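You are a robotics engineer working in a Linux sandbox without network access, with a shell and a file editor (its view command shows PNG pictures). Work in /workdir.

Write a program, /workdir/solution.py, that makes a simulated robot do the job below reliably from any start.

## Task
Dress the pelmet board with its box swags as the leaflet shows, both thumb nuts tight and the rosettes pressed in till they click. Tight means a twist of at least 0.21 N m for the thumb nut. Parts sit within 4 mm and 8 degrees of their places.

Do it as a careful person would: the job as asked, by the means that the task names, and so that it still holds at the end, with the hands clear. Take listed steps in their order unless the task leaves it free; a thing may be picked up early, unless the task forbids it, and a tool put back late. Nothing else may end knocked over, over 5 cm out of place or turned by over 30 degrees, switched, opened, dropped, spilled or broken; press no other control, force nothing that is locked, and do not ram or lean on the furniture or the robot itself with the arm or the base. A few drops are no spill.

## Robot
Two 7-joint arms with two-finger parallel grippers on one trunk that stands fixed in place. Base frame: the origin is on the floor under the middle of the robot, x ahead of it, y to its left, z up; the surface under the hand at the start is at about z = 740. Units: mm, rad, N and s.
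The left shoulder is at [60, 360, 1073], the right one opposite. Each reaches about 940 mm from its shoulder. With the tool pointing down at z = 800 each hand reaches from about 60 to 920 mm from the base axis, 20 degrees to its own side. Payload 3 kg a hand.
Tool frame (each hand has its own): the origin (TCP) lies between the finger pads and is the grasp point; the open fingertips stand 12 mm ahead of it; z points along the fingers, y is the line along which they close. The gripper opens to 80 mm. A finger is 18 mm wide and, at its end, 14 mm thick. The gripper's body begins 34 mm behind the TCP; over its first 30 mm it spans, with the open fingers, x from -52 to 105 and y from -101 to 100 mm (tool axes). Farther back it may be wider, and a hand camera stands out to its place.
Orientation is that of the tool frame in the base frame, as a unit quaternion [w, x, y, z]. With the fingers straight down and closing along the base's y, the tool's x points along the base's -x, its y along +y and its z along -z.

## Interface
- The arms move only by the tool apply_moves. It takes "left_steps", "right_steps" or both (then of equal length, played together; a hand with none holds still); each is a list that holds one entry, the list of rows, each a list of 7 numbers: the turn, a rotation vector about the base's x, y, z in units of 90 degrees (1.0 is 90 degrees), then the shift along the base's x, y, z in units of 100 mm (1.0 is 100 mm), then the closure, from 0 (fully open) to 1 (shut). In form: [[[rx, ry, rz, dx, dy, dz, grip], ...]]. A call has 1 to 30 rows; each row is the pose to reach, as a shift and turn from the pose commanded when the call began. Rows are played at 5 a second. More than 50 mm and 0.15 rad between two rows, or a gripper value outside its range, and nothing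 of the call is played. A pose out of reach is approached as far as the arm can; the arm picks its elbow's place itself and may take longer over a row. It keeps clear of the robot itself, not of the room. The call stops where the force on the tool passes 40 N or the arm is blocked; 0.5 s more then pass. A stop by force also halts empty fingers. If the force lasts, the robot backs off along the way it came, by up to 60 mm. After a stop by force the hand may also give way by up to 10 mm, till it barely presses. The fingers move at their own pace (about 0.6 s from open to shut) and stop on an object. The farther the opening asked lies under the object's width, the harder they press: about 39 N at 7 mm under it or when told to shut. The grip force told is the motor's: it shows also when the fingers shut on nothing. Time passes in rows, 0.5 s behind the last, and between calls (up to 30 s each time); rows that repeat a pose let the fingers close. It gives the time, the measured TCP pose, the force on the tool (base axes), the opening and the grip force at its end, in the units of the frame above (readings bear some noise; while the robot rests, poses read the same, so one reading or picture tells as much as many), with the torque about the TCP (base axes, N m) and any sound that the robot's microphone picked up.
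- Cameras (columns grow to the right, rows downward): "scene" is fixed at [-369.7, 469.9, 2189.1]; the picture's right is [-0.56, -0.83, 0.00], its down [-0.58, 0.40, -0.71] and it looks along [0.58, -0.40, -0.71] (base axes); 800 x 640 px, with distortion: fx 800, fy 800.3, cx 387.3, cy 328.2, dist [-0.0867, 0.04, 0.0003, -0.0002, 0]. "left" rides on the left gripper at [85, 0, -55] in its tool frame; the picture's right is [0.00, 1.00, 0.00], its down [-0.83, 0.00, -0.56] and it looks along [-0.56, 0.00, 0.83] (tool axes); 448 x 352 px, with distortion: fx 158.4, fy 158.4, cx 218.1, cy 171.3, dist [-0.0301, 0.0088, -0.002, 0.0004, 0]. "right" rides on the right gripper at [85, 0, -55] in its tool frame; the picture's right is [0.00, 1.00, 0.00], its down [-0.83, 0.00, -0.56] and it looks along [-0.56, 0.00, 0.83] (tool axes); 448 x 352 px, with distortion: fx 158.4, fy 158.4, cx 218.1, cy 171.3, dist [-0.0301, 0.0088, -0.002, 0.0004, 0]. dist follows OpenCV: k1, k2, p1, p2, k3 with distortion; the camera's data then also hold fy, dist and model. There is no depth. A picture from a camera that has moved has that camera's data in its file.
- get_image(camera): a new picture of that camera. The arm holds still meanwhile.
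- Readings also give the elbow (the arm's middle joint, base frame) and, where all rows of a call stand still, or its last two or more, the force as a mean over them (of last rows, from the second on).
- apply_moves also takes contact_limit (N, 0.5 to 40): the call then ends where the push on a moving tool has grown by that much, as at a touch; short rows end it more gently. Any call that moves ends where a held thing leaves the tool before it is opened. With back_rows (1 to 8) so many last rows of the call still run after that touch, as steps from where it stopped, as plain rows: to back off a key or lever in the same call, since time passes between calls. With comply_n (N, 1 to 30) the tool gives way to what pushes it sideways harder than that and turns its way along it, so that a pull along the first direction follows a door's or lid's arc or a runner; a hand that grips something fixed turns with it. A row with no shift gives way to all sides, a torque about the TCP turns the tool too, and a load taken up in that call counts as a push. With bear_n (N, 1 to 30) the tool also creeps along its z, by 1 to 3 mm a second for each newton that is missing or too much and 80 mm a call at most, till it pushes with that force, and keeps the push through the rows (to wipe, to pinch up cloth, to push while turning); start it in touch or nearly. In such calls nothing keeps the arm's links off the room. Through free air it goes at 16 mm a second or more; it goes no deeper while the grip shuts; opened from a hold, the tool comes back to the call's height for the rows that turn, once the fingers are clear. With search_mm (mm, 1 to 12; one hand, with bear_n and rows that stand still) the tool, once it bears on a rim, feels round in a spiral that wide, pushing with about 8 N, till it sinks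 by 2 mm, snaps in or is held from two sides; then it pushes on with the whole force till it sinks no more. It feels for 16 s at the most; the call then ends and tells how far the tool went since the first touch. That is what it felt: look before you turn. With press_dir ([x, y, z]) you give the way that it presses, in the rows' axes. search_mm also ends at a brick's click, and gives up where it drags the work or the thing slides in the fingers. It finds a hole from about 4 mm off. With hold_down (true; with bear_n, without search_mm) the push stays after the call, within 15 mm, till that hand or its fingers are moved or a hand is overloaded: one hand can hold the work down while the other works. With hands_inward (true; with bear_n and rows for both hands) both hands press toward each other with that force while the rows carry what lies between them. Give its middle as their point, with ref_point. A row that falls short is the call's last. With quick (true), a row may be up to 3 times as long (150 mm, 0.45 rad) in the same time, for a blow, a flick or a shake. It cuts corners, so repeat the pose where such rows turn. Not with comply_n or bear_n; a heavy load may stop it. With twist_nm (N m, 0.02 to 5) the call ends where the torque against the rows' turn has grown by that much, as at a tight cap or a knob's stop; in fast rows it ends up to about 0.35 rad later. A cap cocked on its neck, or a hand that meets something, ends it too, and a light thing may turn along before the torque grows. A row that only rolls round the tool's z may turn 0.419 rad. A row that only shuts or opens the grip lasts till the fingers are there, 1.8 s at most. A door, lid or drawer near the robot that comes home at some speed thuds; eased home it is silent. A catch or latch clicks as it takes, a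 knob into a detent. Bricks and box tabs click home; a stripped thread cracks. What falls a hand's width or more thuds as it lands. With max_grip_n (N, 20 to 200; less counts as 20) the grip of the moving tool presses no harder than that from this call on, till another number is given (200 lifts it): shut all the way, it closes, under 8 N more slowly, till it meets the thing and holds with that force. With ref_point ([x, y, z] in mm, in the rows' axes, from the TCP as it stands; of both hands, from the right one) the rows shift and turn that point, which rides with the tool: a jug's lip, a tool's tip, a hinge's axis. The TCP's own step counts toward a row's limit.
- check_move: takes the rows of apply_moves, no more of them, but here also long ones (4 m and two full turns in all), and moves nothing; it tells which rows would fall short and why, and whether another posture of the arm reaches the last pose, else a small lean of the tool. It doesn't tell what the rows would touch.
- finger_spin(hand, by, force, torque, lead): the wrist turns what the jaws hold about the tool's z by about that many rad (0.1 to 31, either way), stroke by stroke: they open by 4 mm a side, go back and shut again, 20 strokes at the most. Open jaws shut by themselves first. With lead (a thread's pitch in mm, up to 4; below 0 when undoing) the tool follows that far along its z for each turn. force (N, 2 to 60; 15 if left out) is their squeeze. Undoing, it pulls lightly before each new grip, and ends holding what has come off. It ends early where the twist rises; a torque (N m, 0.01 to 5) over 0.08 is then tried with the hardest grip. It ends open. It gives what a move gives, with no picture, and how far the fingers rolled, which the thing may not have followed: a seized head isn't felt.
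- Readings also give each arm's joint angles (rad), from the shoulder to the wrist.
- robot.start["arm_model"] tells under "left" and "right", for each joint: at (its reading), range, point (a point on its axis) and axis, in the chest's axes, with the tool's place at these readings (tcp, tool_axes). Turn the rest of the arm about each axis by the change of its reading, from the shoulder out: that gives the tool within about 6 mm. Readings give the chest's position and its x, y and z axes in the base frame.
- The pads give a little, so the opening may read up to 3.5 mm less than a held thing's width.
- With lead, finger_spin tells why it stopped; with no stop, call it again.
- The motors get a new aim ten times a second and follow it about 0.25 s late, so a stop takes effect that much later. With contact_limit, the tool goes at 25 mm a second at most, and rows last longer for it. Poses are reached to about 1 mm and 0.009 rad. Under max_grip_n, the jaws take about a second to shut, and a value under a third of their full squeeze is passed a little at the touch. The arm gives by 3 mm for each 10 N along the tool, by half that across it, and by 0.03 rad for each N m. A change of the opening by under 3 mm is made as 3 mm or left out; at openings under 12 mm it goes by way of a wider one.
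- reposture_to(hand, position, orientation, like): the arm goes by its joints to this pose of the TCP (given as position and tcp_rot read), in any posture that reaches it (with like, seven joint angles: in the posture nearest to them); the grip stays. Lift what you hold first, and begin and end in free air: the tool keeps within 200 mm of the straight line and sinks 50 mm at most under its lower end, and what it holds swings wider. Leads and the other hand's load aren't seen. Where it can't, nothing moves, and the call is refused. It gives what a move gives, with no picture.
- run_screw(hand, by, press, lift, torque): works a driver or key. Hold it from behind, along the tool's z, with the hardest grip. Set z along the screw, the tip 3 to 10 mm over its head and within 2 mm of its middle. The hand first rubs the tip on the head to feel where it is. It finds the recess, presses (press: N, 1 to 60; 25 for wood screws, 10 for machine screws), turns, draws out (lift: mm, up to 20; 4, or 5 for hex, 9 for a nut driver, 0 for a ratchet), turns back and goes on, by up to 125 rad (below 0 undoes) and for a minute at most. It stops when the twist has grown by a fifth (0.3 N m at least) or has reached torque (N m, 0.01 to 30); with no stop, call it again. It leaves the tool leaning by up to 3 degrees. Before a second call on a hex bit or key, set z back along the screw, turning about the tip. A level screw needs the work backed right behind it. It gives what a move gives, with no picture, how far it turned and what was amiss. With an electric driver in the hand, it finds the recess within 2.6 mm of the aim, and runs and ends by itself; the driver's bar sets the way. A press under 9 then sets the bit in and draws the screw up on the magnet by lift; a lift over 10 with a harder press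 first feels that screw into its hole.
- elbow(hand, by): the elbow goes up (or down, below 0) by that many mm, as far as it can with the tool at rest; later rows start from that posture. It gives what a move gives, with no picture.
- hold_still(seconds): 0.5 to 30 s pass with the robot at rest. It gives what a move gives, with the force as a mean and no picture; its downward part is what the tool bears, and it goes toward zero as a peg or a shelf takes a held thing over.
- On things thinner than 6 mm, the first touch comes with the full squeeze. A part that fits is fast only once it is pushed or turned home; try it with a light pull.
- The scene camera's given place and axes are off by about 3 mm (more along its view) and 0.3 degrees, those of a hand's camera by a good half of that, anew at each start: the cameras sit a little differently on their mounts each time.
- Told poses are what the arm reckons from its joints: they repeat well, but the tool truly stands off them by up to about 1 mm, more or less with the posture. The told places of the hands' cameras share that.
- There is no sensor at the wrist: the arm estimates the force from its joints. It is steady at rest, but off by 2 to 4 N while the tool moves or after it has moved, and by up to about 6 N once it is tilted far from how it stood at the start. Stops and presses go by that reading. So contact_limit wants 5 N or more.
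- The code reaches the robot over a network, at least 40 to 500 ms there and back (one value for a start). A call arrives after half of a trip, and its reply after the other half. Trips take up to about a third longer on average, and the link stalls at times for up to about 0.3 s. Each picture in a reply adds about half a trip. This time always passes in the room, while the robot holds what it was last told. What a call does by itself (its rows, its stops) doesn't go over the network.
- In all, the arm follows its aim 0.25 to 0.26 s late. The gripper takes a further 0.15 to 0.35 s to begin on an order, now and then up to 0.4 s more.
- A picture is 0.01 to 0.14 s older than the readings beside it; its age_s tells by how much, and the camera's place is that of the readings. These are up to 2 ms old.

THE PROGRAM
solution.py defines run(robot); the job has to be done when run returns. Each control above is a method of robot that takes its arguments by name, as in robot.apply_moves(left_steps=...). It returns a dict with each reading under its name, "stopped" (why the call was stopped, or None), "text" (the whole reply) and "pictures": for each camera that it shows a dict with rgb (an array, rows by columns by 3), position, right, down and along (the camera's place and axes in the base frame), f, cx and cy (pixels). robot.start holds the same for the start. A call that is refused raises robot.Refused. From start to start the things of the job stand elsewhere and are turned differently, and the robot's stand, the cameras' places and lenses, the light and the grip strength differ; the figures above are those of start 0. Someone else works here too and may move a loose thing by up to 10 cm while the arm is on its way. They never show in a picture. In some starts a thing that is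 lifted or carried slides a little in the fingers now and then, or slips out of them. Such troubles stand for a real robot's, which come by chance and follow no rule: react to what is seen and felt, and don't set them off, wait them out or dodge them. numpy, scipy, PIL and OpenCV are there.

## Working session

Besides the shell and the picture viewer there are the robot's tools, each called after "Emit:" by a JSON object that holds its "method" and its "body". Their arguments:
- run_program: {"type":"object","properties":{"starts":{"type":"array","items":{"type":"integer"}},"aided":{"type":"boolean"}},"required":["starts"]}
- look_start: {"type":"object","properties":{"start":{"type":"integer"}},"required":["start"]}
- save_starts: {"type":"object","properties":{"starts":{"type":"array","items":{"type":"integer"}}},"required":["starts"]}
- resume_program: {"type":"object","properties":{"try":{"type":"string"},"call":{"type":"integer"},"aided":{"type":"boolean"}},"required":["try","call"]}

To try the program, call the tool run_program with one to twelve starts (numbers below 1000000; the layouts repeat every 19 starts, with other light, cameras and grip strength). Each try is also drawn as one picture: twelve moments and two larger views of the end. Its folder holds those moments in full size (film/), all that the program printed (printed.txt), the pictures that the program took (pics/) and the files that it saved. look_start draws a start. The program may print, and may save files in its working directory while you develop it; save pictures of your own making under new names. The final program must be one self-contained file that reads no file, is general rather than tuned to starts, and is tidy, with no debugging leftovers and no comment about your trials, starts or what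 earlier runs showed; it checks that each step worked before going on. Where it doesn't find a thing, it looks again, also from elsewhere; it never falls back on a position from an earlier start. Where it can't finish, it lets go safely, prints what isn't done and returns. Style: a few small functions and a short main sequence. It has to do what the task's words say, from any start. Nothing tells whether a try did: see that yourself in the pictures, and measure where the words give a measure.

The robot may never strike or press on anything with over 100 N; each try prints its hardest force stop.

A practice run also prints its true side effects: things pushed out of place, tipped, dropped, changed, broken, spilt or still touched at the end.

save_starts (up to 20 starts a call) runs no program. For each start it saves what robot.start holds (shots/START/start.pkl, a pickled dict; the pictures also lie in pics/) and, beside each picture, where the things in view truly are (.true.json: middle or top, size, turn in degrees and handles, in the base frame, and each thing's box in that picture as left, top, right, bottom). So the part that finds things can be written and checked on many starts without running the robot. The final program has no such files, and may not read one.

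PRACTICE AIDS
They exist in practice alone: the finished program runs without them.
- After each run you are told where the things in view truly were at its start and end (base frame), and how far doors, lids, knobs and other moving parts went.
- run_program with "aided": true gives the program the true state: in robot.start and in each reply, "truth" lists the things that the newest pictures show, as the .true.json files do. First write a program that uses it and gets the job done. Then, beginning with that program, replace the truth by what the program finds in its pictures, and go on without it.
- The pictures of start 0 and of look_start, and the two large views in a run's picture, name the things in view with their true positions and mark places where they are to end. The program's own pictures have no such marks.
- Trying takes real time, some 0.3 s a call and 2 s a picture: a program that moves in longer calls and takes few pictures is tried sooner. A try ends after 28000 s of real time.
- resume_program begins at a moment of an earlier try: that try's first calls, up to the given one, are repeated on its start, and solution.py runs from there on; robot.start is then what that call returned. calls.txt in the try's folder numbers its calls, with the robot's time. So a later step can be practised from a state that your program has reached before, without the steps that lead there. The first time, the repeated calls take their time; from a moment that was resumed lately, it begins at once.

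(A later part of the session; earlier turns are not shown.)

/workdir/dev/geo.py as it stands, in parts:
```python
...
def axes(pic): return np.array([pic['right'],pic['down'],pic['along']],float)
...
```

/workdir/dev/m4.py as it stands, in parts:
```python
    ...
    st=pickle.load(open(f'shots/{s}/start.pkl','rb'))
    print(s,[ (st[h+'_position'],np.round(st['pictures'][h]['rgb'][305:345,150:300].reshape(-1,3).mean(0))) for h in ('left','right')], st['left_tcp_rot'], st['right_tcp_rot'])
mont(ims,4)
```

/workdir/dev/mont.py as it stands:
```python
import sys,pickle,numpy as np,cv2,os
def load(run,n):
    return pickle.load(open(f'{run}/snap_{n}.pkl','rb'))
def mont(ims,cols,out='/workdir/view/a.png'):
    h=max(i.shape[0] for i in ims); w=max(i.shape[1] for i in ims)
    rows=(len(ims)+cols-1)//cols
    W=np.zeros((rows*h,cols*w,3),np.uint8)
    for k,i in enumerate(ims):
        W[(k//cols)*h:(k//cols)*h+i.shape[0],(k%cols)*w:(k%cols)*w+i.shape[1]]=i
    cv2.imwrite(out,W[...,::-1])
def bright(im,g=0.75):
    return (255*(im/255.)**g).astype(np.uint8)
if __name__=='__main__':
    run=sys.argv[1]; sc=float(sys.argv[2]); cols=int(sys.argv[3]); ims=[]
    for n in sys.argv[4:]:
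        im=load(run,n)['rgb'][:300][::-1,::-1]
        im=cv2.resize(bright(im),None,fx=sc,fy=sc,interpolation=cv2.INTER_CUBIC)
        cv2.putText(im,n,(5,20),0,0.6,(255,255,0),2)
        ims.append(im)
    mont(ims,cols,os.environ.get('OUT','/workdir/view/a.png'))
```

```bash
cd /workdir && for e in e3 e6 e5 e7 e14 e18; do echo "#### $e"; cat dev/$e.py; done; ls runs
```

```text
#### e3
def hang(b, h, R, pick, place, width, tag):
    pick = np.array(pick, float); place = np.array(place, float)
    b.go(h, [pick[0], pick[1], 1020], R, grip=0)
    b.go(h, pick + [0, 0, 45], R); b.snap(h, tag + '_over')
    b.rel(h, grip=max(0, 1 - (width + 16) / 80))
    b.go(h, pick, R, contact_limit=8); b.say(h, 'down')
    b.rel(h, grip=1); b.say(h, 'shut')
    b.rel(h, [0, 0, 18], n=3); b.say(h, 'lift'); b.snap(h, tag + '_lift')
    b.go(h, pick + [-55, 0, 30], R); b.say(h, 'out')
    b.go(h, [660, pick[1], 1000], R)
    b.go(h, [660, place[1], 1000], R)
    b.go(h, place + [-40, 0, 24], R); b.say(h, 'front'); b.snap(h, tag + '_front')
    b.go(h, place + [0, 0, 18], R, contact_limit=8); b.say(h, 'above'); b.snap(h, tag + '_above')
    b.rel(h, [0, 0, -22], n=8, contact_limit=10); b.say(h, 'sunk'); b.snap(h, tag + '_sunk')
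    b.rel(h, grip=1 - (width + 8) / 80); b.say(h, 'open')
    b.rel(h, [0, 0, 45], n=3); b.rel(h, grip=0); b.snap(h, tag + '_clear')

def run(robot):
    b = Bot(robot); RR = Rz(90) @ DOWN; RL = Rz(-90) @ DOWN
    h='left'
    hang(b, 'left', RL, [733, 160, 921], [723, 52, 940], 50, 'lt'); b.truth(h, 'tail')
    b.go(h, [650, 260, 1030], RL)
    b.go(h, [650, 260, 1030], Ry(-25) @ Rz(-175) @ DOWN)
    hang(b, 'left', Ry(-25) @ Rz(180) @ DOWN, [738, 260, 922], [728, -150, 941], 58, 'be'); b.truth(h, 'bell')
    b.go(h, [550, 300, 1100], RL)
    hang(b, 'right', RR, [733, -460, 921], [723, -352, 940], 50, 'rt'); b.truth(h, 'tail')
    h = 'right'
    b.go(h, [647, -203, 1000], RR); b.snap(h, 'st_high')
    b.go(h, [647, -203, 860], RR); b.snap(h, 'st_mid'); b.say(h, 'strip')
#### e6
def hang(b, h, R, pick, place, width, tag):
    pick = np.array(pick, float); place = np.array(place, float)
    b.go(h, [pick[0], pick[1], 1020], R, grip=0)
    b.go(h, pick + [0, 0, 45], R); pass
    b.rel(h, grip=max(0, 1 - (width + 16) / 80))
    b.go(h, pick, R, contact_limit=8); b.say(h, 'down')
    b.rel(h, grip=1); b.say(h, 'shut')
    b.rel(h, [0, 0, 18], n=3); b.say(h, 'lift'); b.snap(h, tag + '_lift')
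    b.go(h, pick + [-55, 0, 30], R); b.say(h, 'out')
    b.go(h, [660, pick[1], 1000], R)
    b.go(h, [660, place[1], 1000], R)
    b.go(h, place + [-40, 0, 24], R); b.say(h, 'front'); b.snap(h, tag + '_front')
    b.go(h, place + [0, 0, 18], R, contact_limit=8); b.say(h, 'above'); b.snap(h, tag + '_above')
    b.rel(h, [0, 0, -22], n=8, contact_limit=10); b.say(h, 'sunk'); b.snap(h, tag + '_sunk')
    b.rel(h, grip=1 - (width + 8) / 80); b.say(h, 'open')
    b.rel(h, [0, 0, 45], n=3); b.rel(h, grip=0); b.snap(h, tag + '_clear')


def swag(b, h, R, y0, y1):
    b.go(h, [591, y0, 1000], R, grip=0)
    b.go(h, [591, y0, 930], R); b.snap(h, h + '_s_over')
    b.rel(h, grip=0.35)
    b.go(h, [591, y0, 885], R); b.rel(h, grip=1)
    b.rel(h, [0, 0, 18], n=3); b.go(h, [585, y0, 1030], R); b.go(h, [640, y1, 1030], R)
    b.go(h, [690, y1, 965], R); b.snap(h, h + '_s_front')
    b.go(h, [731, y1, 958], R, contact_limit=8)
    b.rel(h, [0, 0, -22], n=11, contact_limit=8); b.say(h, 'sunk')
    b.rel(h, grip=0.48); b.rel(h, [0, 0, 45], n=3); b.rel(h, grip=0); b.snap(h, h + '_s_clear')

def run(robot):
    b = Bot(robot); h = 'right'; RR = Rz(90) @ DOWN; RL = Rz(-90) @ DOWN
    T = Ry(-35) @ DOWN
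    b.go(h, [640, -147, 800], T, grip=0); b.snap(h, 'hook0')
    b.go(h, [714, -147, 782], T, step=10, contact_limit=6); b.say(h, 'over')
    b.go(h, [720, -147, 770], T, step=2, contact_limit=6); b.say(h, 'behind'); b.snap(h, 'hook1')
    b.rel(h, [-88, 0, 0], n=18, contact_limit=10); b.say(h, 'drawn'); b.snap(h, 'hook2')
    b.rel(h, [4, 0, 0]); b.rel(h, [0, 0, 30], n=2); b.truth(h, 'strip')
    b.go(h, [590, -150, 1000], DOWN); b.snap(h, 'hook3')
    swag(b, 'right', RR, -555, -284)
    b.go('right', [600, -460, 1050], RR)
    swag(b, 'left', RL, 255, -16)
    h = 'left'
    b.go(h, [650, 260, 1030], RL)
    b.go(h, [650, 260, 1030], Ry(-25) @ Rz(-175) @ DOWN)
    hang(b, 'left', Ry(-25) @ Rz(180) @ DOWN, [738, 260, 922], [729, -150, 941], 58, 'be'); b.truth(h, 'bell')
    b.go(h, [650, 160, 1030], RL)
    hang(b, 'left', RL, [733, 160, 921], [724, 52, 940], 50, 'lt'); b.truth(h, 'tail')
    b.go(h, [550, 300, 1100], RL)
    hang(b, 'right', RR, [733, -460, 921], [724, -352, 940], 50, 'rt'); b.truth(h, 'tail')
    h = 'right'
    b.go(h, [585, -209, 1000], RR); b.snap(h, 'st_high')
    b.go(h, [585, -209, 810], RR, step=20); b.snap(h, 'st_mid'); b.say(h, 'strip'); b.truth(h, 'strip')
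#### e5
def run(robot):
    b = Bot(robot); h = 'right'
    x = 685
    for pitch, force, grip in ((25, 3, 0), (25, 8, 0), (25, 15, 0), (10, 6, 0)):
        T = Ry(-pitch) @ DOWN
        b.go(h, [x - 2, -147, 785], T, grip=grip); 
        b.rel(h, [0, 0, -15], n=15, contact_limit=5); b.say(h, 'touch')
        b.rel(h, hold=3, bear_n=force, press_dir=[0, 0, -1]); b.say(h, 'bear')
        b.rel(h, [-15, 0, 0], n=8, bear_n=force, press_dir=[0, 0, -1]); b.say(h, 'drag')
        b.rel(h, [0, 0, 12], n=2); b.snap(h, 'drag'); b.last = robot.hold_still(seconds=0.5); b.truth(h, 'strip')
        x = [t for t in b.last['truth'] if 'strip' in t['name']][0]['centre'][0]
#### e7
def run(robot):
    b = Bot(robot); h = 'right'; RR = Rz(90) @ DOWN
    T = Ry(-35) @ DOWN
    b.go(h, [570, -209, 900], RR); b.go(h, [570, -147, 900], DOWN)
    b.go(h, [600, -147, 810], T, grip=0)
    b.go(h, [641, -147, 782], T, step=10, contact_limit=8); b.say(h, 'over')
    b.go(h, [647, -147, 770], T, step=2, contact_limit=8); b.say(h, 'behind')
    for i in range(3):
        b.rel(h, [-4, 0, 0], n=2, hold=2); b.say(h, 'drawn')
    b.rel(h, [4, 0, 0]); b.rel(h, [0, 0, 30], n=2); b.snap(h, 'x')
    b.go(h, [570, -147, 900], DOWN);  b.truth(h, 'strip')
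    b.go(h, [570, -209, 900], RR)
    b.go(h, [588, -209, 800], RR, step=20); b.snap(h, 'st_over')
    b.go(h, [600, -209, 780], RR, step=4, contact_limit=8, grip=0.15); b.say(h, 'in')
    b.go(h, [600, -209, 764], RR, step=4, contact_limit=8); b.say(h, 'down')
    b.rel(h, grip=1); b.say(h, 'shut'); b.snap(h, 'st_shut')
    b.rel(h, [0, 0, 20], n=4, hold=3); b.say(h, 'lift'); b.snap(h, 'st_lift')
    b.rel(h, [-15, 0, 10], n=2)
    b.go(h, [585, -209, 1010], RR); b.snap(h, 'st_up'); b.say(h, 'up')
    b.go(h, [700, -212, 1000], RR); b.snap(h, 'st_front'); b.say(h, 'front'); b.truth(h, 'strip')
    b.go(h, [751, -212, 990], RR); b.snap(h, 'st_above'); b.say(h, 'above'); b.truth(h, 'strip')
#### e14
def spin(b, h, by, tq):
    b.last = b.r.finger_spin(hand=h, by=by, lead=1.25, torque=tq, force=15)
    b.say(h, 'spin'); b.snap(h, 'spin'); b.truth(h, 'nut')
    b.grip[h] = 1 - b.last[h + '_opening'] / 80
    return b.last['stopped']
def run(robot):
    b = Bot(robot); h = 'right'; RR = Rz(90) @ DOWN
    b.grip['right'] = 0.47
    b.go(h, [764.3, -260, 965.4], DOWN)
    spin(b, h, 6, 0.45)
    b.go(h, [764.3, -260, 965.4], DOWN)
    spin(b, h, 3, 0.45)
    b.rel(h, [0, 0, 50], n=2)
    b.go(h, [540, -88, 1010], DOWN, grip=0.4)
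    b.go(h, [540, -88, 790], DOWN)
    b.go(h, [540, -88, 756], DOWN, step=8); b.say(h, 'down')
    b.rel(h, grip=1); b.say(h, 'shut')
    b.go(h, [540, -88, 1010], DOWN)
    b.go(h, [730, -40, 1000], DOWN); b.snap(h, 'n_front'); b.truth(h, 'nut')
    b.go(h, [764.3, -40, 985], DOWN, step=10); b.snap(h, 'n_above'); b.say(h, 'above'); b.truth(h, 'nut')
    b.rel(h, [0, 0, -18], n=18, contact_limit=6); b.say(h, 'sink'); b.snap(h, 'n_on'); b.truth(h, 'nut')
    for i in range(3):
        if spin(b, h, 31, 0.45): break
    b.rel(h, [0, 0, 50], n=2); b.snap(h, 'n_end'); b.truth(h, 'nut')
#### e18
def settle(b, h, p, R):
    for i in range(8):
        p0, R0 = b.pose(h); d = np.array(p) - p0; rv = Rot.from_matrix(R @ R0.T).as_rotvec()
        if np.linalg.norm(d[:2]) < 0.4 and i: break
        g = 0.5 if i else 1
        b.rel(h, d * g, rv=rv * g)
def rosette(b, h, R, gx, y0, y1, tip):
    b.go(h, [740, -500, 1030], R, grip=0.65)
    b.go(h, [gx, y0, 960], R)
    b.go(h, [gx, y0, 900], R, step=15)
    b.go(h, [gx, y0, 838], R, step=4, contact_limit=8); b.say(h, 'down')
    if b.last['stopped']: return
    b.rel(h, [0, 0, -12], n=12, contact_limit=5); b.say(h, 'touch'); b.snap(h, 'r_touch%d' % tip)
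    b.rel(h, grip=1); b.say(h, 'shut')
    b.rel(h, [0, 0, 18], n=6); b.snap(h, 'r_lift%d' % tip); b.truth(h, 'rosette')
    b.go(h, [gx, y0, 1020], R)
    b.go(h, [gx - 55, y1 - 30, 1000], R); b.snap(h, 'r_front%d' % tip)
    b.go(h, [gx - 45.2, y1, 978], R, step=10); settle(b, h, [gx - 45.2, y1, 975], R); b.say(h, 'above'); b.snap(h, 'r_near%d' % tip); b.truth(h, 'rosette')
    b.rel(h, [0, 0, -17], n=17, contact_limit=6); b.say(h, 'sunk'); b.snap(h, 'r_sunk%d' % tip); b.truth(h, 'rosette')
    if tip:
        b.rel(h, grip=0.7, hold=1); b.rel(h, [0, 0, 12], n=3); b.snap(h, 'r_loose'); b.truth(h, 'rosette'); b.rel(h, grip=1)
        b.rel(h, [0, 0, -14], n=14, contact_limit=5); b.say(h, 'tip on')
    n = 0
    for i in range(16):
        b.rel(h, [0, 0, -1.2], hold=2); b.say(h, 'press'); n += 1
        if 'heard' in b.last['text'] or b.last['right_force'][2] > 28: break
    print({k: v for k, v in b.last.items() if 'hear' in k})
    b.rel(h, [0, 0, 1.2 * n], n=3, hold=2); b.say(h, 'eased')
    b.rel(h, grip=0.7, hold=1); b.rel(h, [0, 0, 40], n=3); b.snap(h, 'r_end%d' % tip); b.truth(h, 'rosette'); b.truth(h, 'nut')
def run(robot):
    b = Bot(robot); h = 'right'
    b.grip['right'] = 0.5
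    rosette(b, h, Ry(-6) @ DOWN, 784, -626, 52.4, 0)
    rosette(b, h, DOWN, 787, -554, -352.2, 1)
002_start15
003_start0
004_start0
005_start0
006_start0
007_start9
008_start9
009_start9
010_start9
011_start9
012_start9
013_start9
014_start9
015_start9
016_start9
017_start9
018_start9
019_start9
020_start9
021_start9
022_start9
023_start9
024_start9
025_start9
026_start9
```

View /workdir/start0/pics/000_scene.png

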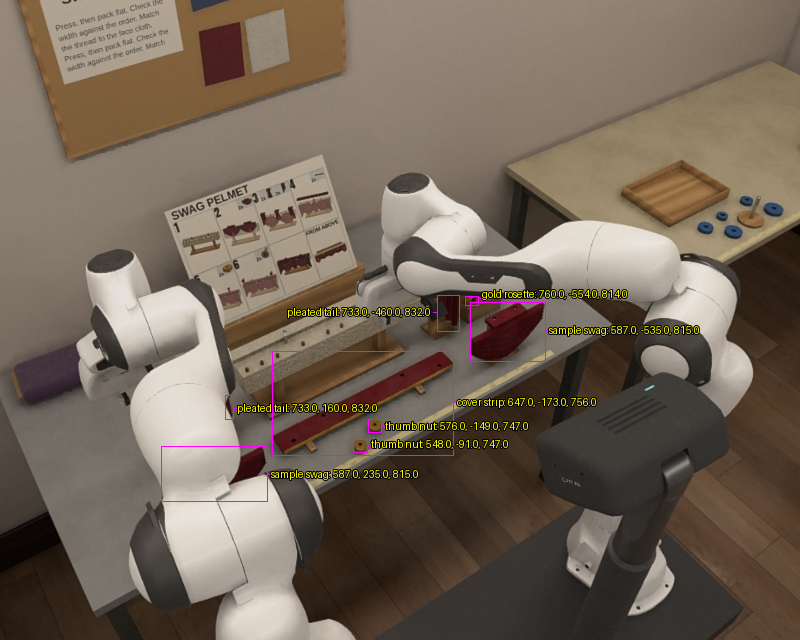

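View /workdir/start0/pics/000_right.png

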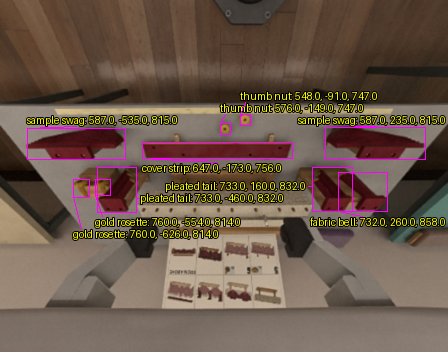

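View /workdir/start0/pics/000_left.png

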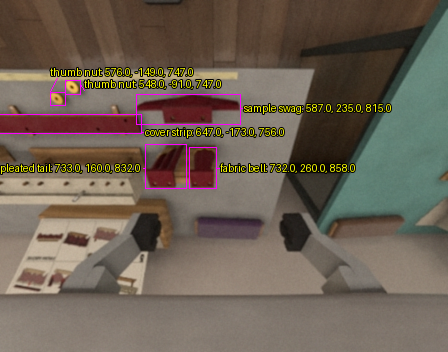

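```bash
cd /workdir && ls shots/0 shots/0/pics && cat shots/0/pics/*right*.true.json | head -c 5000; ls runs/026_start9 runs/026_start9/pics
```

```text
shots/0:
pics
start.pkl

shots/0/pics:
000_left.json
000_left.png
000_left.true.json
000_right.json
000_right.png
000_right.true.json
000_scene.json
000_scene.png
000_scene.true.json
{"time_s": 0.0, "things": [{"name": "sample swag", "centre": [587.0, 235.0, 815.0], "size": [222.0, 43.0, 134.0], "yaw": -90.0, "tilt": 0, "foot_top_z": [748.0, 882.0], "box": [325, 127, 425, 159]}, {"name": "sample swag", "centre": [587.0, -535.0, 815.0], "size": [222.0, 43.0, 134.0], "yaw": -90.0, "tilt": 0, "foot_top_z": [748.0, 882.0], "box": [27, 128, 125, 159]}, {"name": "pleated tail", "centre": [733.0, 160.0, 832.0], "size": [64.0, 50.0, 171.0], "yaw": -90.0, "tilt": 0, "foot_top_z": [747.0, 918.0], "box": [312, 167, 352, 211]}, {"name": "pleated tail", "centre": [733.0, -460.0, 832.0], "size": [64.0, 50.0, 171.0], "yaw": -90.0, "tilt": 0, "foot_top_z": [747.0, 918.0], "box": [97, 167, 136, 212]}, {"name": "fabric bell", "centre": [732.0, 260.0, 858.0], "size": [64.0, 53.0, 119.0], "yaw": -90.0, "tilt": 0, "foot_top_z": [799.0, 918.0], "box": [338, 172, 387, 211]}, {"name": "cover strip", "centre": [647.0, -173.0, 756.0], "size": [472.0, 52.0, 12.0], "yaw": -90.0, "tilt": 0, "foot_top_z": [750.0, 762.0], "box": [142, 142, 292, 158]}, {"name": "thumb nut", "centre": [576.0, -149.0, 747.0], "size": [30.0, 30.0, 15.0], "yaw": -62.0, "tilt": 0, "foot_top_z": [740.0, 755.0], "box": [220, 123, 230, 134]}, {"name": "gold rosette", "centre": [760.0, -554.0, 814.0], "size": [44.0, 63.0, 44.0], "yaw": -90.0, "tilt": 1, "foot_top_z": [792.0, 837.0], "box": [95, 179, 110, 195]}, {"name": "thumb nut", "centre": [548.0, -91.0, 747.0], "size": [30.0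, 30.0, 15.0], "yaw": -84.0, "tilt": 0, "foot_top_z": [740.0, 755.0], "box": [240, 114, 250, 125]}, {"name": "gold rosette", "centre": [760.0, -626.0, 814.0], "size": [44.0, 63.0, 44.0], "yaw": -90.0, "tilt": 1, "foot_top_z": [792.0, 837.0], "box": [73, 179, 89, 197]}]}runs/026_start9:
calls.txt
film
film.png
pics
printed.txt
snap_r_end0.pkl
snap_r_end1.pkl
snap_r_front0.pkl
snap_r_front1.pkl
snap_r_lift0.pkl
snap_r_lift1.pkl
snap_r_loose.pkl
snap_r_near0.pkl
snap_r_near1.pkl
snap_r_sunk0.pkl
snap_r_sunk1.pkl
snap_r_touch0.pkl
snap_r_touch1.pkl
solution.py

runs/026_start9/pics:
283_right.json
283_right.png
289_right.json
289_right.png
292_right.json
292_right.png
295_right.json
295_right.png
305_right.json
305_right.png
308_right.json
308_right.png
316_right.json
316_right.png
322_right.json
322_right.png
325_right.json
325_right.png
328_right.json
328_right.png
333_right.json
333_right.png
336_right.json
336_right.png
339_right.json
339_right.png
351_right.json
351_right.png
```

```bash
cd /workdir && OUT=view/a.png python3 dev/mont.py runs/006_start0 1.3 3 lt_over lt_lift lt_front be_over be_lift be_front rt_over rt_front rt_clear; OUT=view/b.png python3 dev/mont.py runs/010_start9 1.3 3 hook0 hook2 hook3 right_s_over right_s_front right_s_clear left_s_over left_s_front st_mid
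```

```text
(no output)
```

View /workdir/view/a.png

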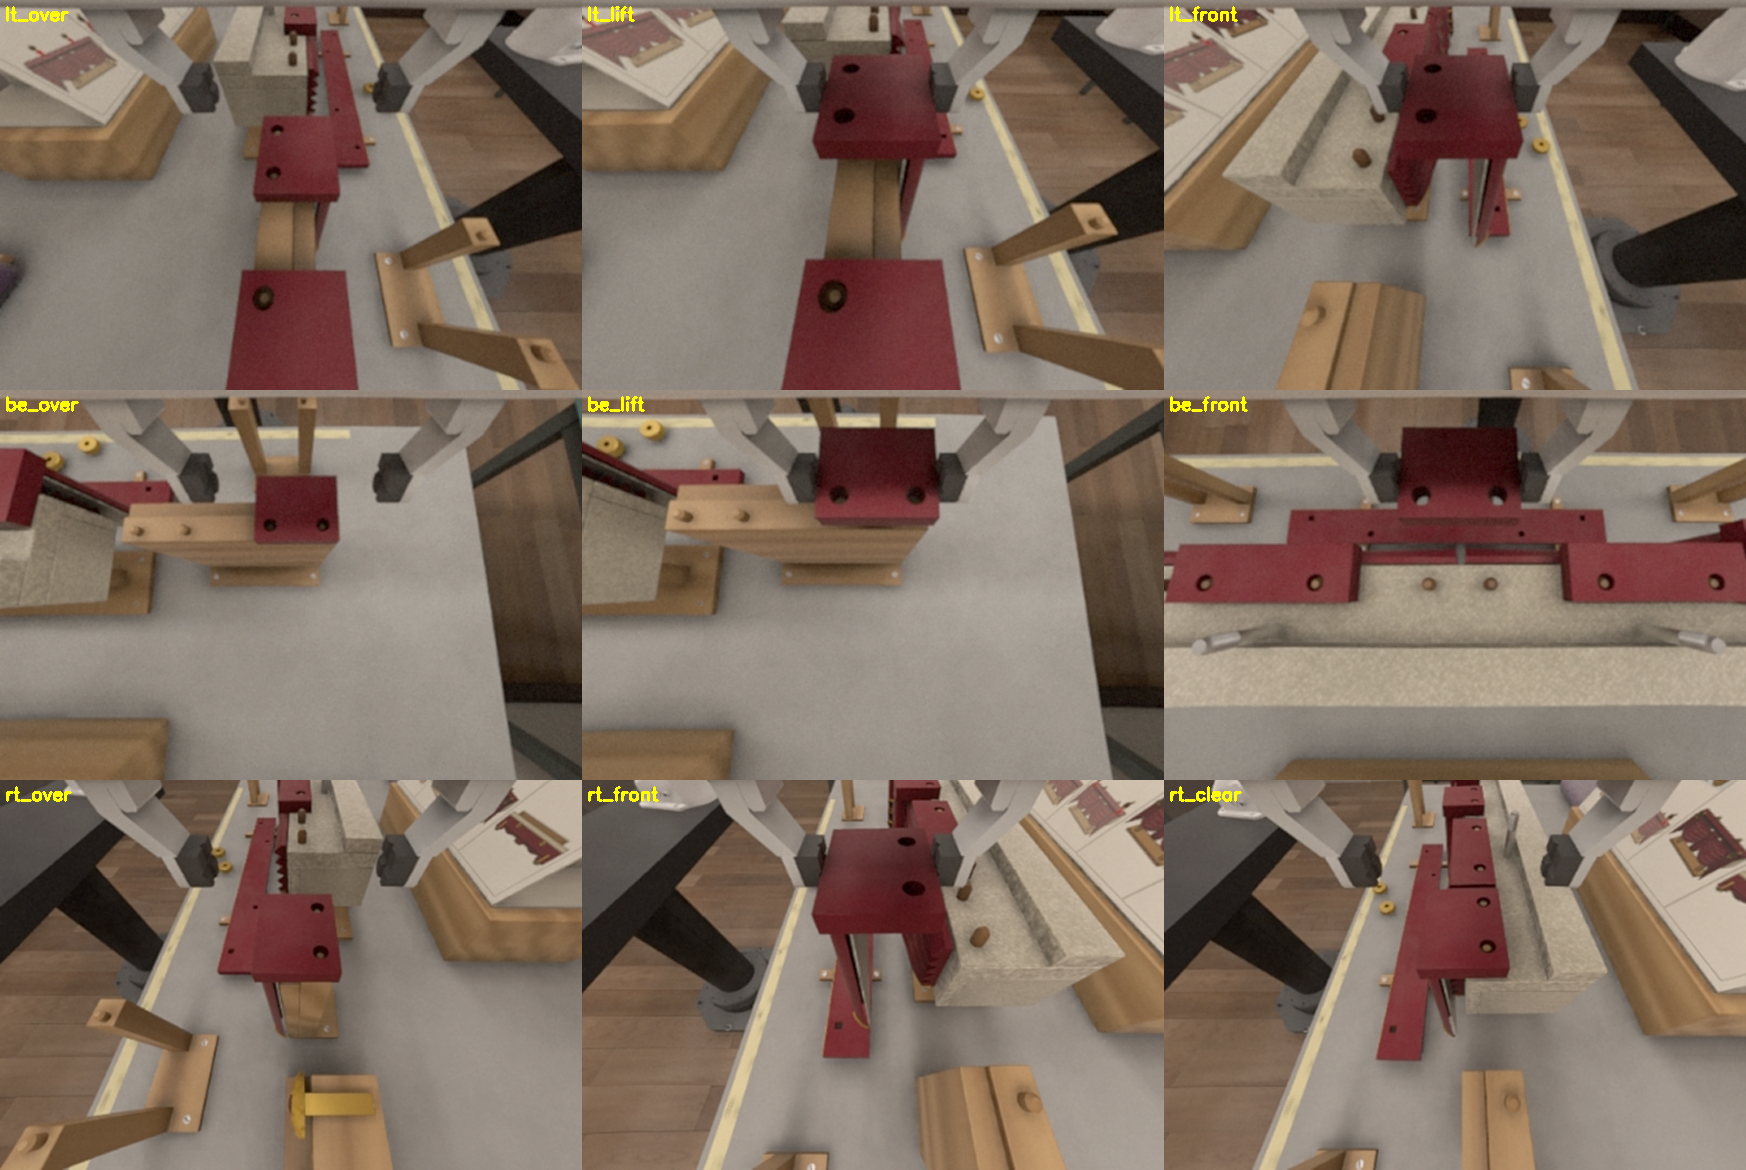

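View /workdir/view/b.png

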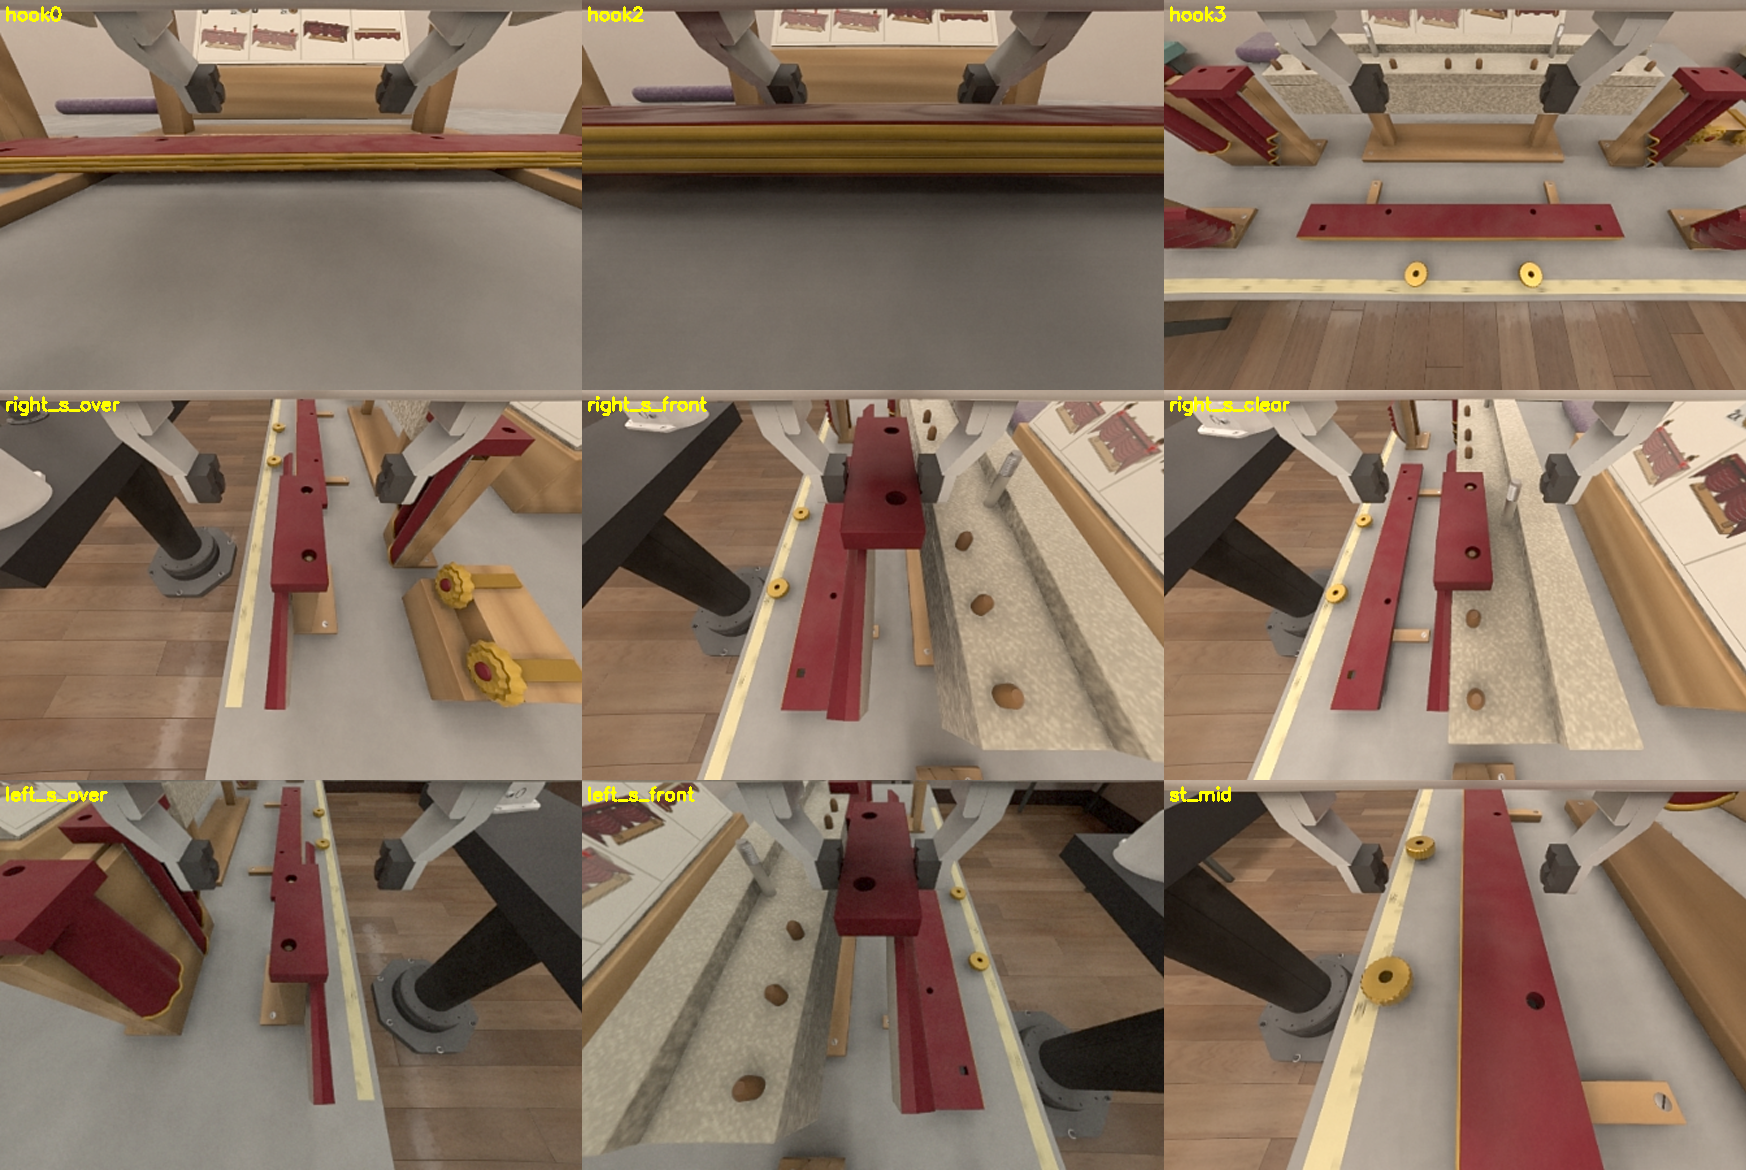

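```bash
mkdir -p /workdir/src && cd /workdir && cat > src/p1.py <<'EOF'
"""Dresses the pelmet board: swags, bell, tails, cover strip, thumb nuts, rosettes.

Poses are 4x4 matrices in the base frame (mm, degrees). In the frame of the board and of each
part, x points to the back, y along the board and z up.
"""
from collections import namedtuple

import cv2
import numpy as np
from numpy.linalg import inv, norm
from scipy.spatial.transform import Rotation


# ---------------------------------------------------------------- geometry

def pose(x=0.0, y=0.0, z=0.0, yaw=0.0, pitch=0.0):
    """A shift, then a pitch about y, then a yaw about the pitched z."""
    T = np.eye(4)
    T[:3, :3] = Rotation.from_euler('YZ', [pitch, yaw], degrees=True).as_matrix()
    T[:3, 3] = x, y, z
    return T


def twist(step):
    """The pose for a shift (mm) and a rotation vector (degrees)."""
    T = pose(*step[:3])
    T[:3, :3] = Rotation.from_rotvec(step[3:], degrees=True).as_matrix()
    return T


def carry(T, points):
    return np.asarray(points, float) @ T[:3, :3].T + T[:3, 3]


def heading(T):
    return np.degrees(np.arctan2(T[1, 0], T[0, 0]))


def box(xs, ys, zs=(0,)):
    return np.array([(x, y, z) for x in xs for y in ys for z in zs], float)


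def ring(x, y, z, radius):
    a = np.linspace(0, 2 * np.pi, 20, endpoint=False)
    return np.c_[x + radius * np.cos(a), y + radius * np.sin(a), np.full_like(a, z)]


# ---------------------------------------------------------------- shapes

Outline = namedtuple('Outline', 'points colour sign')    # convex; sign -1 for a hole
EOF
cat > src/p2.py <<'EOF'


# ---------------------------------------------------------------- vision

COLOURS = {'red': (1, -1.3, 0), 'gold': (0, 1, -1.3), 'brown': (1, 0, -1.6), 'dark': (-0.3, -0.4, -0.3)}
LAST_ROW = 288    # the gripper's body hides the rows below


class View:
    """A picture of a hand camera, balanced on the white body of the gripper."""

    def __init__(self, picture, eye_shift=0.0):
        self.eye = np.array(picture['position'], float) + eye_shift
        self.axes = np.array([picture['right'], picture['down'], picture['along']], float)
        self.focal = np.array([picture['f'], picture['fy']])
        self.centre = np.array([picture['cx'], picture['cy']])
        self.dist = picture['dist']
        rgb = np.asarray(picture['rgb'], np.float32)
        white = rgb[310:345, 100:350].mean((0, 1))
        self.rgb = cv2.GaussianBlur(rgb / white * white.mean() / np.median(rgb[:LAST_ROW]), (0, 0), 0.6)

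    def project(self, points):
        c = (points - self.eye) @ self.axes.T
        x, y = np.moveaxis(c[..., :2] / np.maximum(c[..., 2:], 1), -1, 0).clip(-2, 2)
        k1, k2, p1, p2, k3 = self.dist
        r = x * x + y * y
        bend = 1 + r * (k1 + r * (k2 + r * k3))
        return np.stack([x * bend + 2 * p1 * x * y + p2 * (r + 2 * x * x),
                         y * bend + 2 * p2 * x * y + p1 * (r + 2 * y * y)], -1) * self.focal + self.centre

    def inside(self, pixels):
        return ((pixels > 2) & (pixels < (self.rgb.shape[1] - 3, LAST_ROW))).all(-1)

    def sample(self, pixels):
        return cv2.remap(self.rgb, pixels.astype(np.float32), None, cv2.INTER_LINEAR)


def silhouette(view, outline, T):
    """Points along the outline's rim as the view sees it, with their outward normals in the picture."""
    pixels = view.project(carry(T, outline.points))
    hull = cv2.convexHull(pixels.astype(np.float32), returnPoints=False)[:, 0]
    rim = []
    for a, b in zip(hull, np.roll(hull, -1)):
        count = int(np.clip(norm(pixels[b] - pixels[a]) / 4, 1, 40))
        share = (np.arange(count)[:, None] + 0.5) / count
        start, way = outline.points[a], outline.points[b] - outline.points[a]
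        rim.append(np.c_[start + share * way, np.tile(way / norm(way), (count, 1))])
    points, ways = np.hsplit(np.vstack(rim), 2)
    along = view.project(carry(T, points + ways / 10)) - view.project(carry(T, points))
    normals = along[:, ::-1] * (1, -1) / (norm(along, axis=1)[:, None] + 1e-9)
    return points, normals


def edges(view, outline, T, span):
    """Rim points, normals, and offset and contrast of the best colour edge within span pixels of each."""
    points, normals = silhouette(view, outline, T)
    pixels = view.project(carry(T, points))
    offsets = np.arange(-span - 1, span + 1.1, 0.25)
    profile = view.sample(pixels[:, None] + normals[:, None] * offsets[:, None]) @ COLOURS[outline.colour]
    drop, offsets = outline.sign * (profile[:, :-8] - profile[:, 8:]), offsets[4:-4]
    best = (drop * (1 - 0.3 * (offsets / span) ** 2)).argmax(1)
    contrast = drop[np.arange(len(best)), best] * (best > 0) * (best < len(offsets) - 1)
    crest = np.maximum(drop - 0.7 * contrast[:, None], 0) * (abs(offsets - offsets[best, None]) < 1.6)
    seen = view.inside(pixels)
    return points[seen], normals[seen], (crest @ offsets / (crest.sum(1) + 1e-9))[seen], contrast[seen]


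def fit(views, shape, guess, slack, spans=(7, 5, 4, 3, 2.5, 2.5, 2.5)):
    """Fits a shape to the colour edges. slack: how far the guess may be off (mm, degrees; own axes).

    Returns the pose and, for each outline, the share of its rim that lies on an edge.
    """
    step, prior = np.zeros(6), np.diag(1 / np.square(slack))
    for span in spans:
        T = guess @ twist(step)
        matrix, vector, shares = prior.copy(), -prior @ step, np.zeros((len(views), len(shape)))
        nudged = [guess @ twist(step + nudge) for nudge in np.eye(6) / 10]
        for i, view in enumerate(views):
            for k, outline in enumerate(shape):
                points, normals, offset, contrast = edges(view, outline, T, span)
                pixels = view.project(carry(T, points))
                slope = 10 * np.array([((view.project(carry(N, points)) - pixels) * normals).sum(1) for N in nudged])
                weight = np.clip(contrast / 0.04 - 0.5, 0, 1) / (1 + (4 * offset / span) ** 2) ** 2
                matrix += slope * weight @ slope.T
                vector += slope * weight @ offset
                shares[i, k] = np.sum((contrast > 0.03) & (abs(offset) < 1)) / max(len(points), 10)
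        step += np.linalg.solve(matrix, vector)
    return guess @ twist(step), shares.max(0)
EOF
cat > dev/vt.py <<'EOF'
import sys,pickle,glob,numpy as np,cv2
np.set_printoptions(suppress=True,precision=2,linewidth=170)
sys.path.insert(0,'/workdir/dev')
from mont import mont,load,bright
src=''.join(open(f'/workdir/src/{n}.py').read() for n in ('p1','p1b','p2','p2b') if glob.glob(f'/workdir/src/{n}.py'))
exec(src)
def tcp(state,h):
    T=pose(*state[h+'_position']); q=state[h+'_tcp_rot']; T[:3,:3]=Rotation.from_quat([*q[1:],q[0]]).as_matrix(); return T
def six(T): return np.r_[T[:3,3],Rotation.from_matrix(T[:3,:3]).as_rotvec(degrees=True)]
def overlay(view,items,sc=3,crop=True,pad=25,lab='',chan=None,size=None):
    im=(np.clip(view.rgb/1.7,0,1)**0.8*255).astype(np.uint8)
    if chan is not None:
        c=view.rgb@np.array(COLOURS[chan]); im=np.repeat(np.clip(128+c*200,0,255).astype(np.uint8)[...,None],3,2)
    pts=[]
    for shape,T in items:
        for o in shape:
            p,n,off,c=edges(view,o,T,2.5); px=view.project(carry(T,p)); pts.append(np.c_[px,(c>0.03)&(abs(off)<1)])
    pts=np.vstack(pts)
    x0,y0,x1,y1=0,0,448,300
    if crop and len(pts):
        x0,y0=np.maximum(pts[:,:2].min(0)-pad,0).astype(int); x1,y1=np.minimum(pts[:,:2].max(0)+pad,(448,300)).astype(int)
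    if size: sc=min(size[0]/(x1-x0),size[1]/(y1-y0))
    im=cv2.resize(im[y0:y1,x0:x1],None,fx=sc,fy=sc,interpolation=cv2.INTER_CUBIC)
    for u,v,ok in pts:
        cv2.circle(im,(int(round(((u-x0+.5)*sc-.5)*16)),int(round(((v-y0+.5)*sc-.5)*16))),18,(0,255,0) if ok else (0,160,255),-1,cv2.LINE_AA,4)
    im=im[::-1,::-1].copy(); cv2.putText(im,lab,(4,14),0,0.45,(255,255,0),1)
    return im
def start(n): return pickle.load(open(f'/workdir/shots/{n}/start.pkl','rb'))
EOF
cat > /tmp/t1.py <<'EOF'
exec(open('/workdir/dev/vt.py').read())
def pads(op): return [Outline(box((-9,9),(s*op/2,s*(op/2+9.5)),(-4,11.5)),'dark',1) for s in (-1,1)]
ims=[]
for n in (0,3,7,9,12,15):
  s=start(n)
  for h in ('left','right'):
    v=View(s['pictures'][h]); T0=tcp(s,h)
    T,sh=fit([v],pads(80),T0,(3,3,3,.01,.01,.01))
    print(n,h,six(inv(T0)@T)[:3],sh)
    ims.append(overlay(v,[(pads(80),T)],size=(800,260),pad=12,lab=f'{n}{h}'))
mont(ims,2)
EOF
python3 /tmp/t1.py
```

```text
0 left [-0.58  1.38  1.02] [0.68 0.62]
0 right [ 0.18  0.81 -3.64] [0.74 0.85]
3 left [-2.31 -0.11  1.65] [0.76 0.76]
3 right [-0.26 -0.95 -0.59] [0.81 0.77]
7 left [ 1.01 -1.12 -1.68] [0.7 0.7]
7 right [ 0.26 -1.12  0.38] [0.85 0.73]
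9 left [ 0.09  0.48 -0.16] [0.77 0.85]
9 right [-0.53 -1.41  1.11] [0.85 0.68]
12 left [-3.33 -0.16  2.01] [0.79 0.83]
12 right [ 1.85 -2.06 -2.22] [0.65 0.69]
15 left [ 0.77 -1.79 -0.34] [0.69 0.77]
15 right [-1.04 -0.25 -2.89] [0.78 0.85]
```

View /workdir/view/a.png

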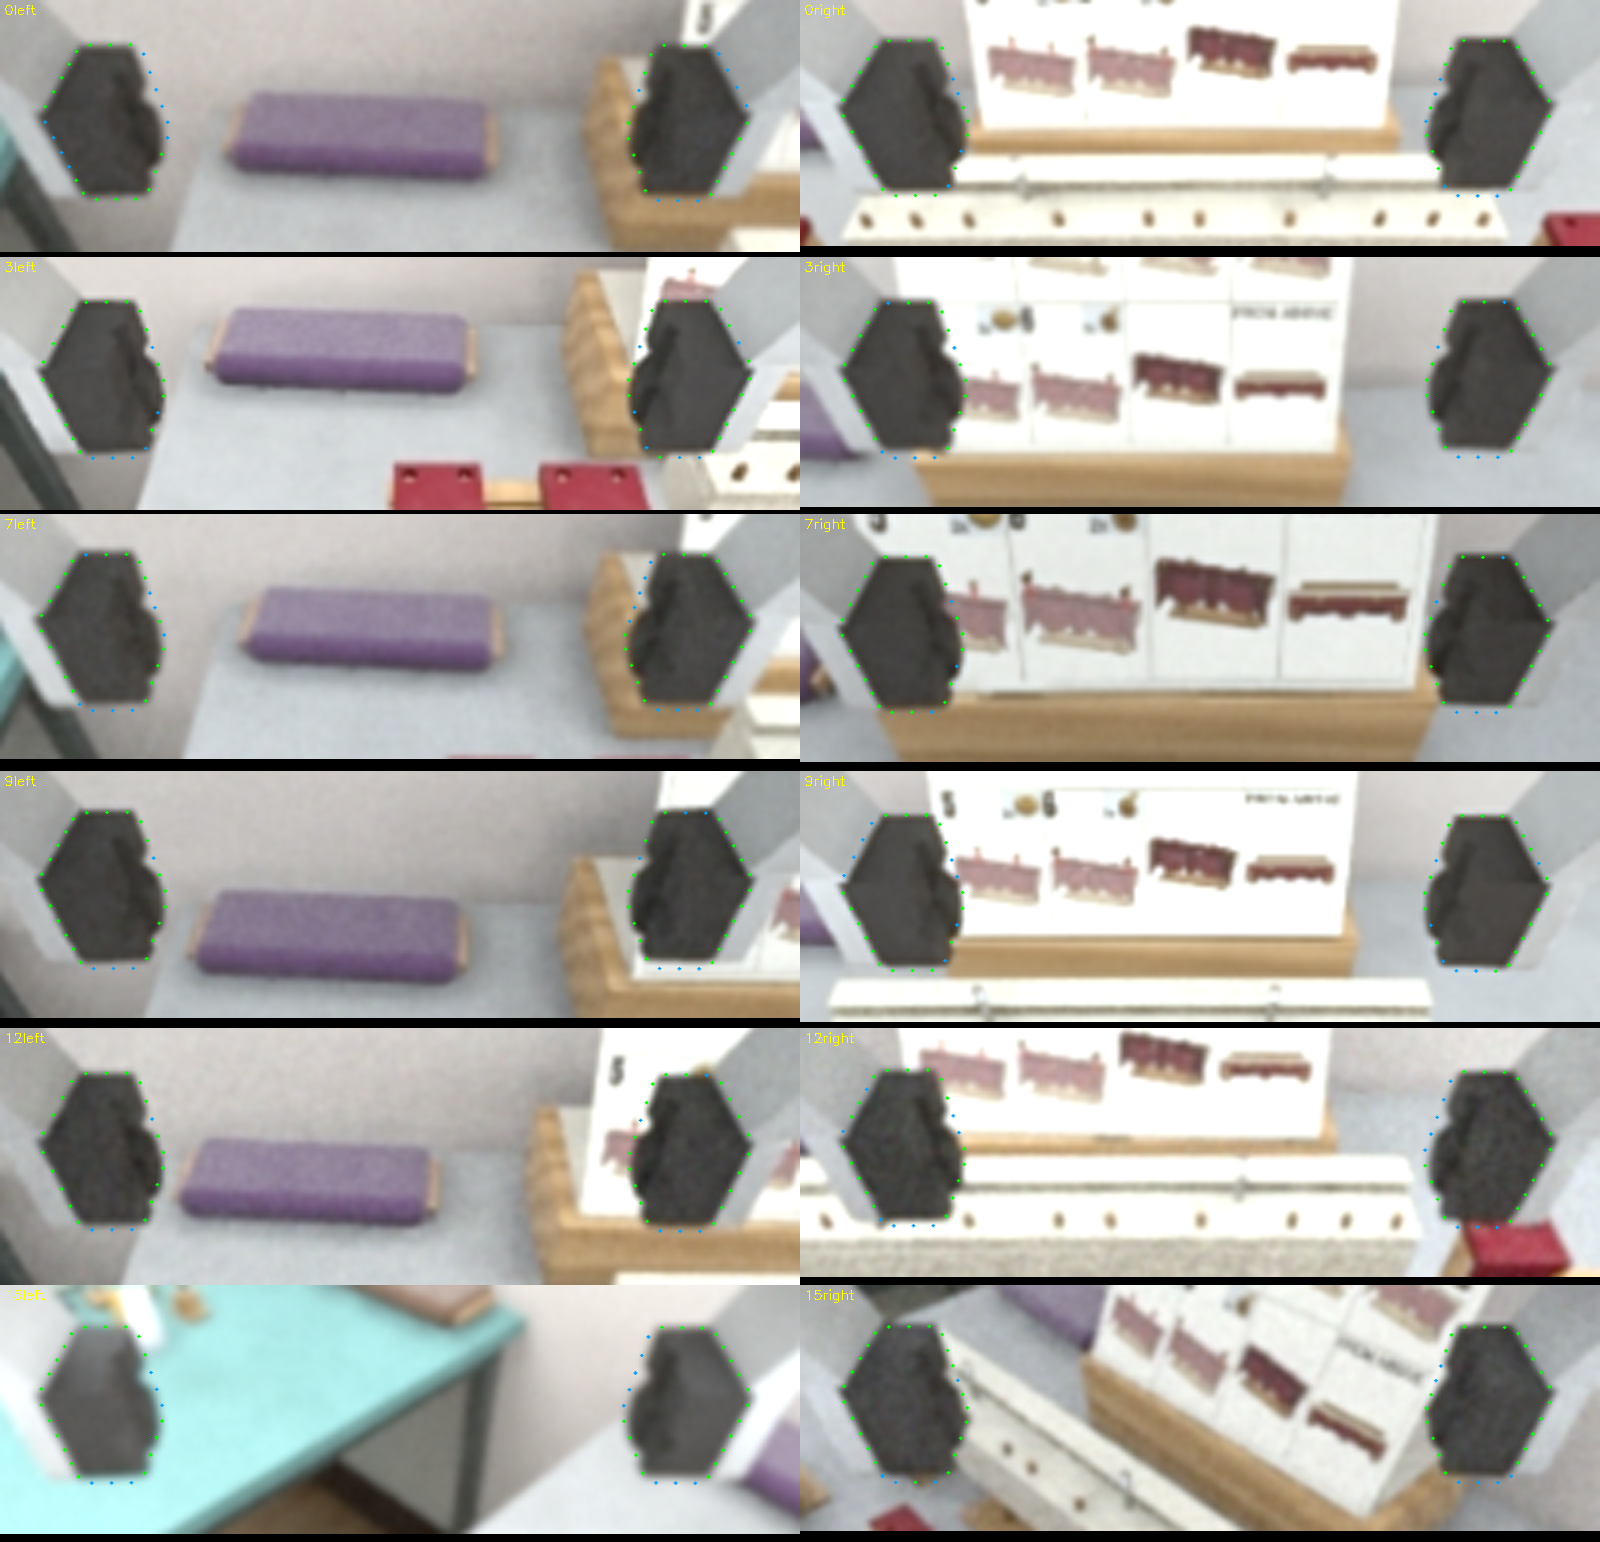

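Emit:
{"method": "save_starts", "body": {"starts": [19,20,21,22,23,24,25,26,27,28,29,30,31,32,33,34,35,36,37,53]}}

```text
shots/19: start.pkl, pics/000_scene.true.json, pics/000_right.true.json, pics/000_left.true.json
shots/20: start.pkl, pics/000_scene.true.json, pics/000_right.true.json, pics/000_left.true.json
shots/21: start.pkl, pics/000_scene.true.json, pics/000_right.true.json, pics/000_left.true.json
shots/22: start.pkl, pics/000_scene.true.json, pics/000_right.true.json, pics/000_left.true.json
shots/23: start.pkl, pics/000_scene.true.json, pics/000_right.true.json, pics/000_left.true.json
shots/24: start.pkl, pics/000_scene.true.json, pics/000_right.true.json, pics/000_left.true.json
shots/25: start.pkl, pics/000_scene.true.json, pics/000_right.true.json, pics/000_left.true.json
shots/26: start.pkl, pics/000_scene.true.json, pics/000_right.true.json, pics/000_left.true.json
shots/27: start.pkl, pics/000_scene.true.json, pics/000_right.true.json, pics/000_left.true.json
shots/28: start.pkl, pics/000_scene.true.json, pics/000_right.true.json, pics/000_left.true.json
shots/29: start.pkl, pics/000_scene.true.json, pics/000_right.true.json, pics/000_left.true.json
shots/30: start.pkl, pics/000_scene.true.json, pics/000_right.true.json, pics/000_left.true.json
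shots/31: start.pkl, pics/000_scene.true.json, pics/000_right.true.json, pics/000_left.true.json
shots/32: start.pkl, pics/000_scene.true.json, pics/000_right.true.json, pics/000_left.true.json
shots/33: start.pkl, pics/000_scene.true.json, pics/000_right.true.json, pics/000_left.true.json
shots/34: start.pkl, pics/000_scene.true.json, pics/000_right.true.json, pics/000_left.true.json
shots/35: start.pkl, pics/000_scene.true.json, pics/000_right.true.json, pics/000_left.true.json
shots/36: start.pkl, pics/000_scene.true.json, pics/000_right.true.json, pics/000_left.true.json
shots/37: start.pkl, pics/000_scene.true.json, pics/000_right.true.json, pics/000_left.true.json
shots/53: start.pkl, pics/000_scene.true.json, pics/000_right.true.json, pics/000_left.true.json
```

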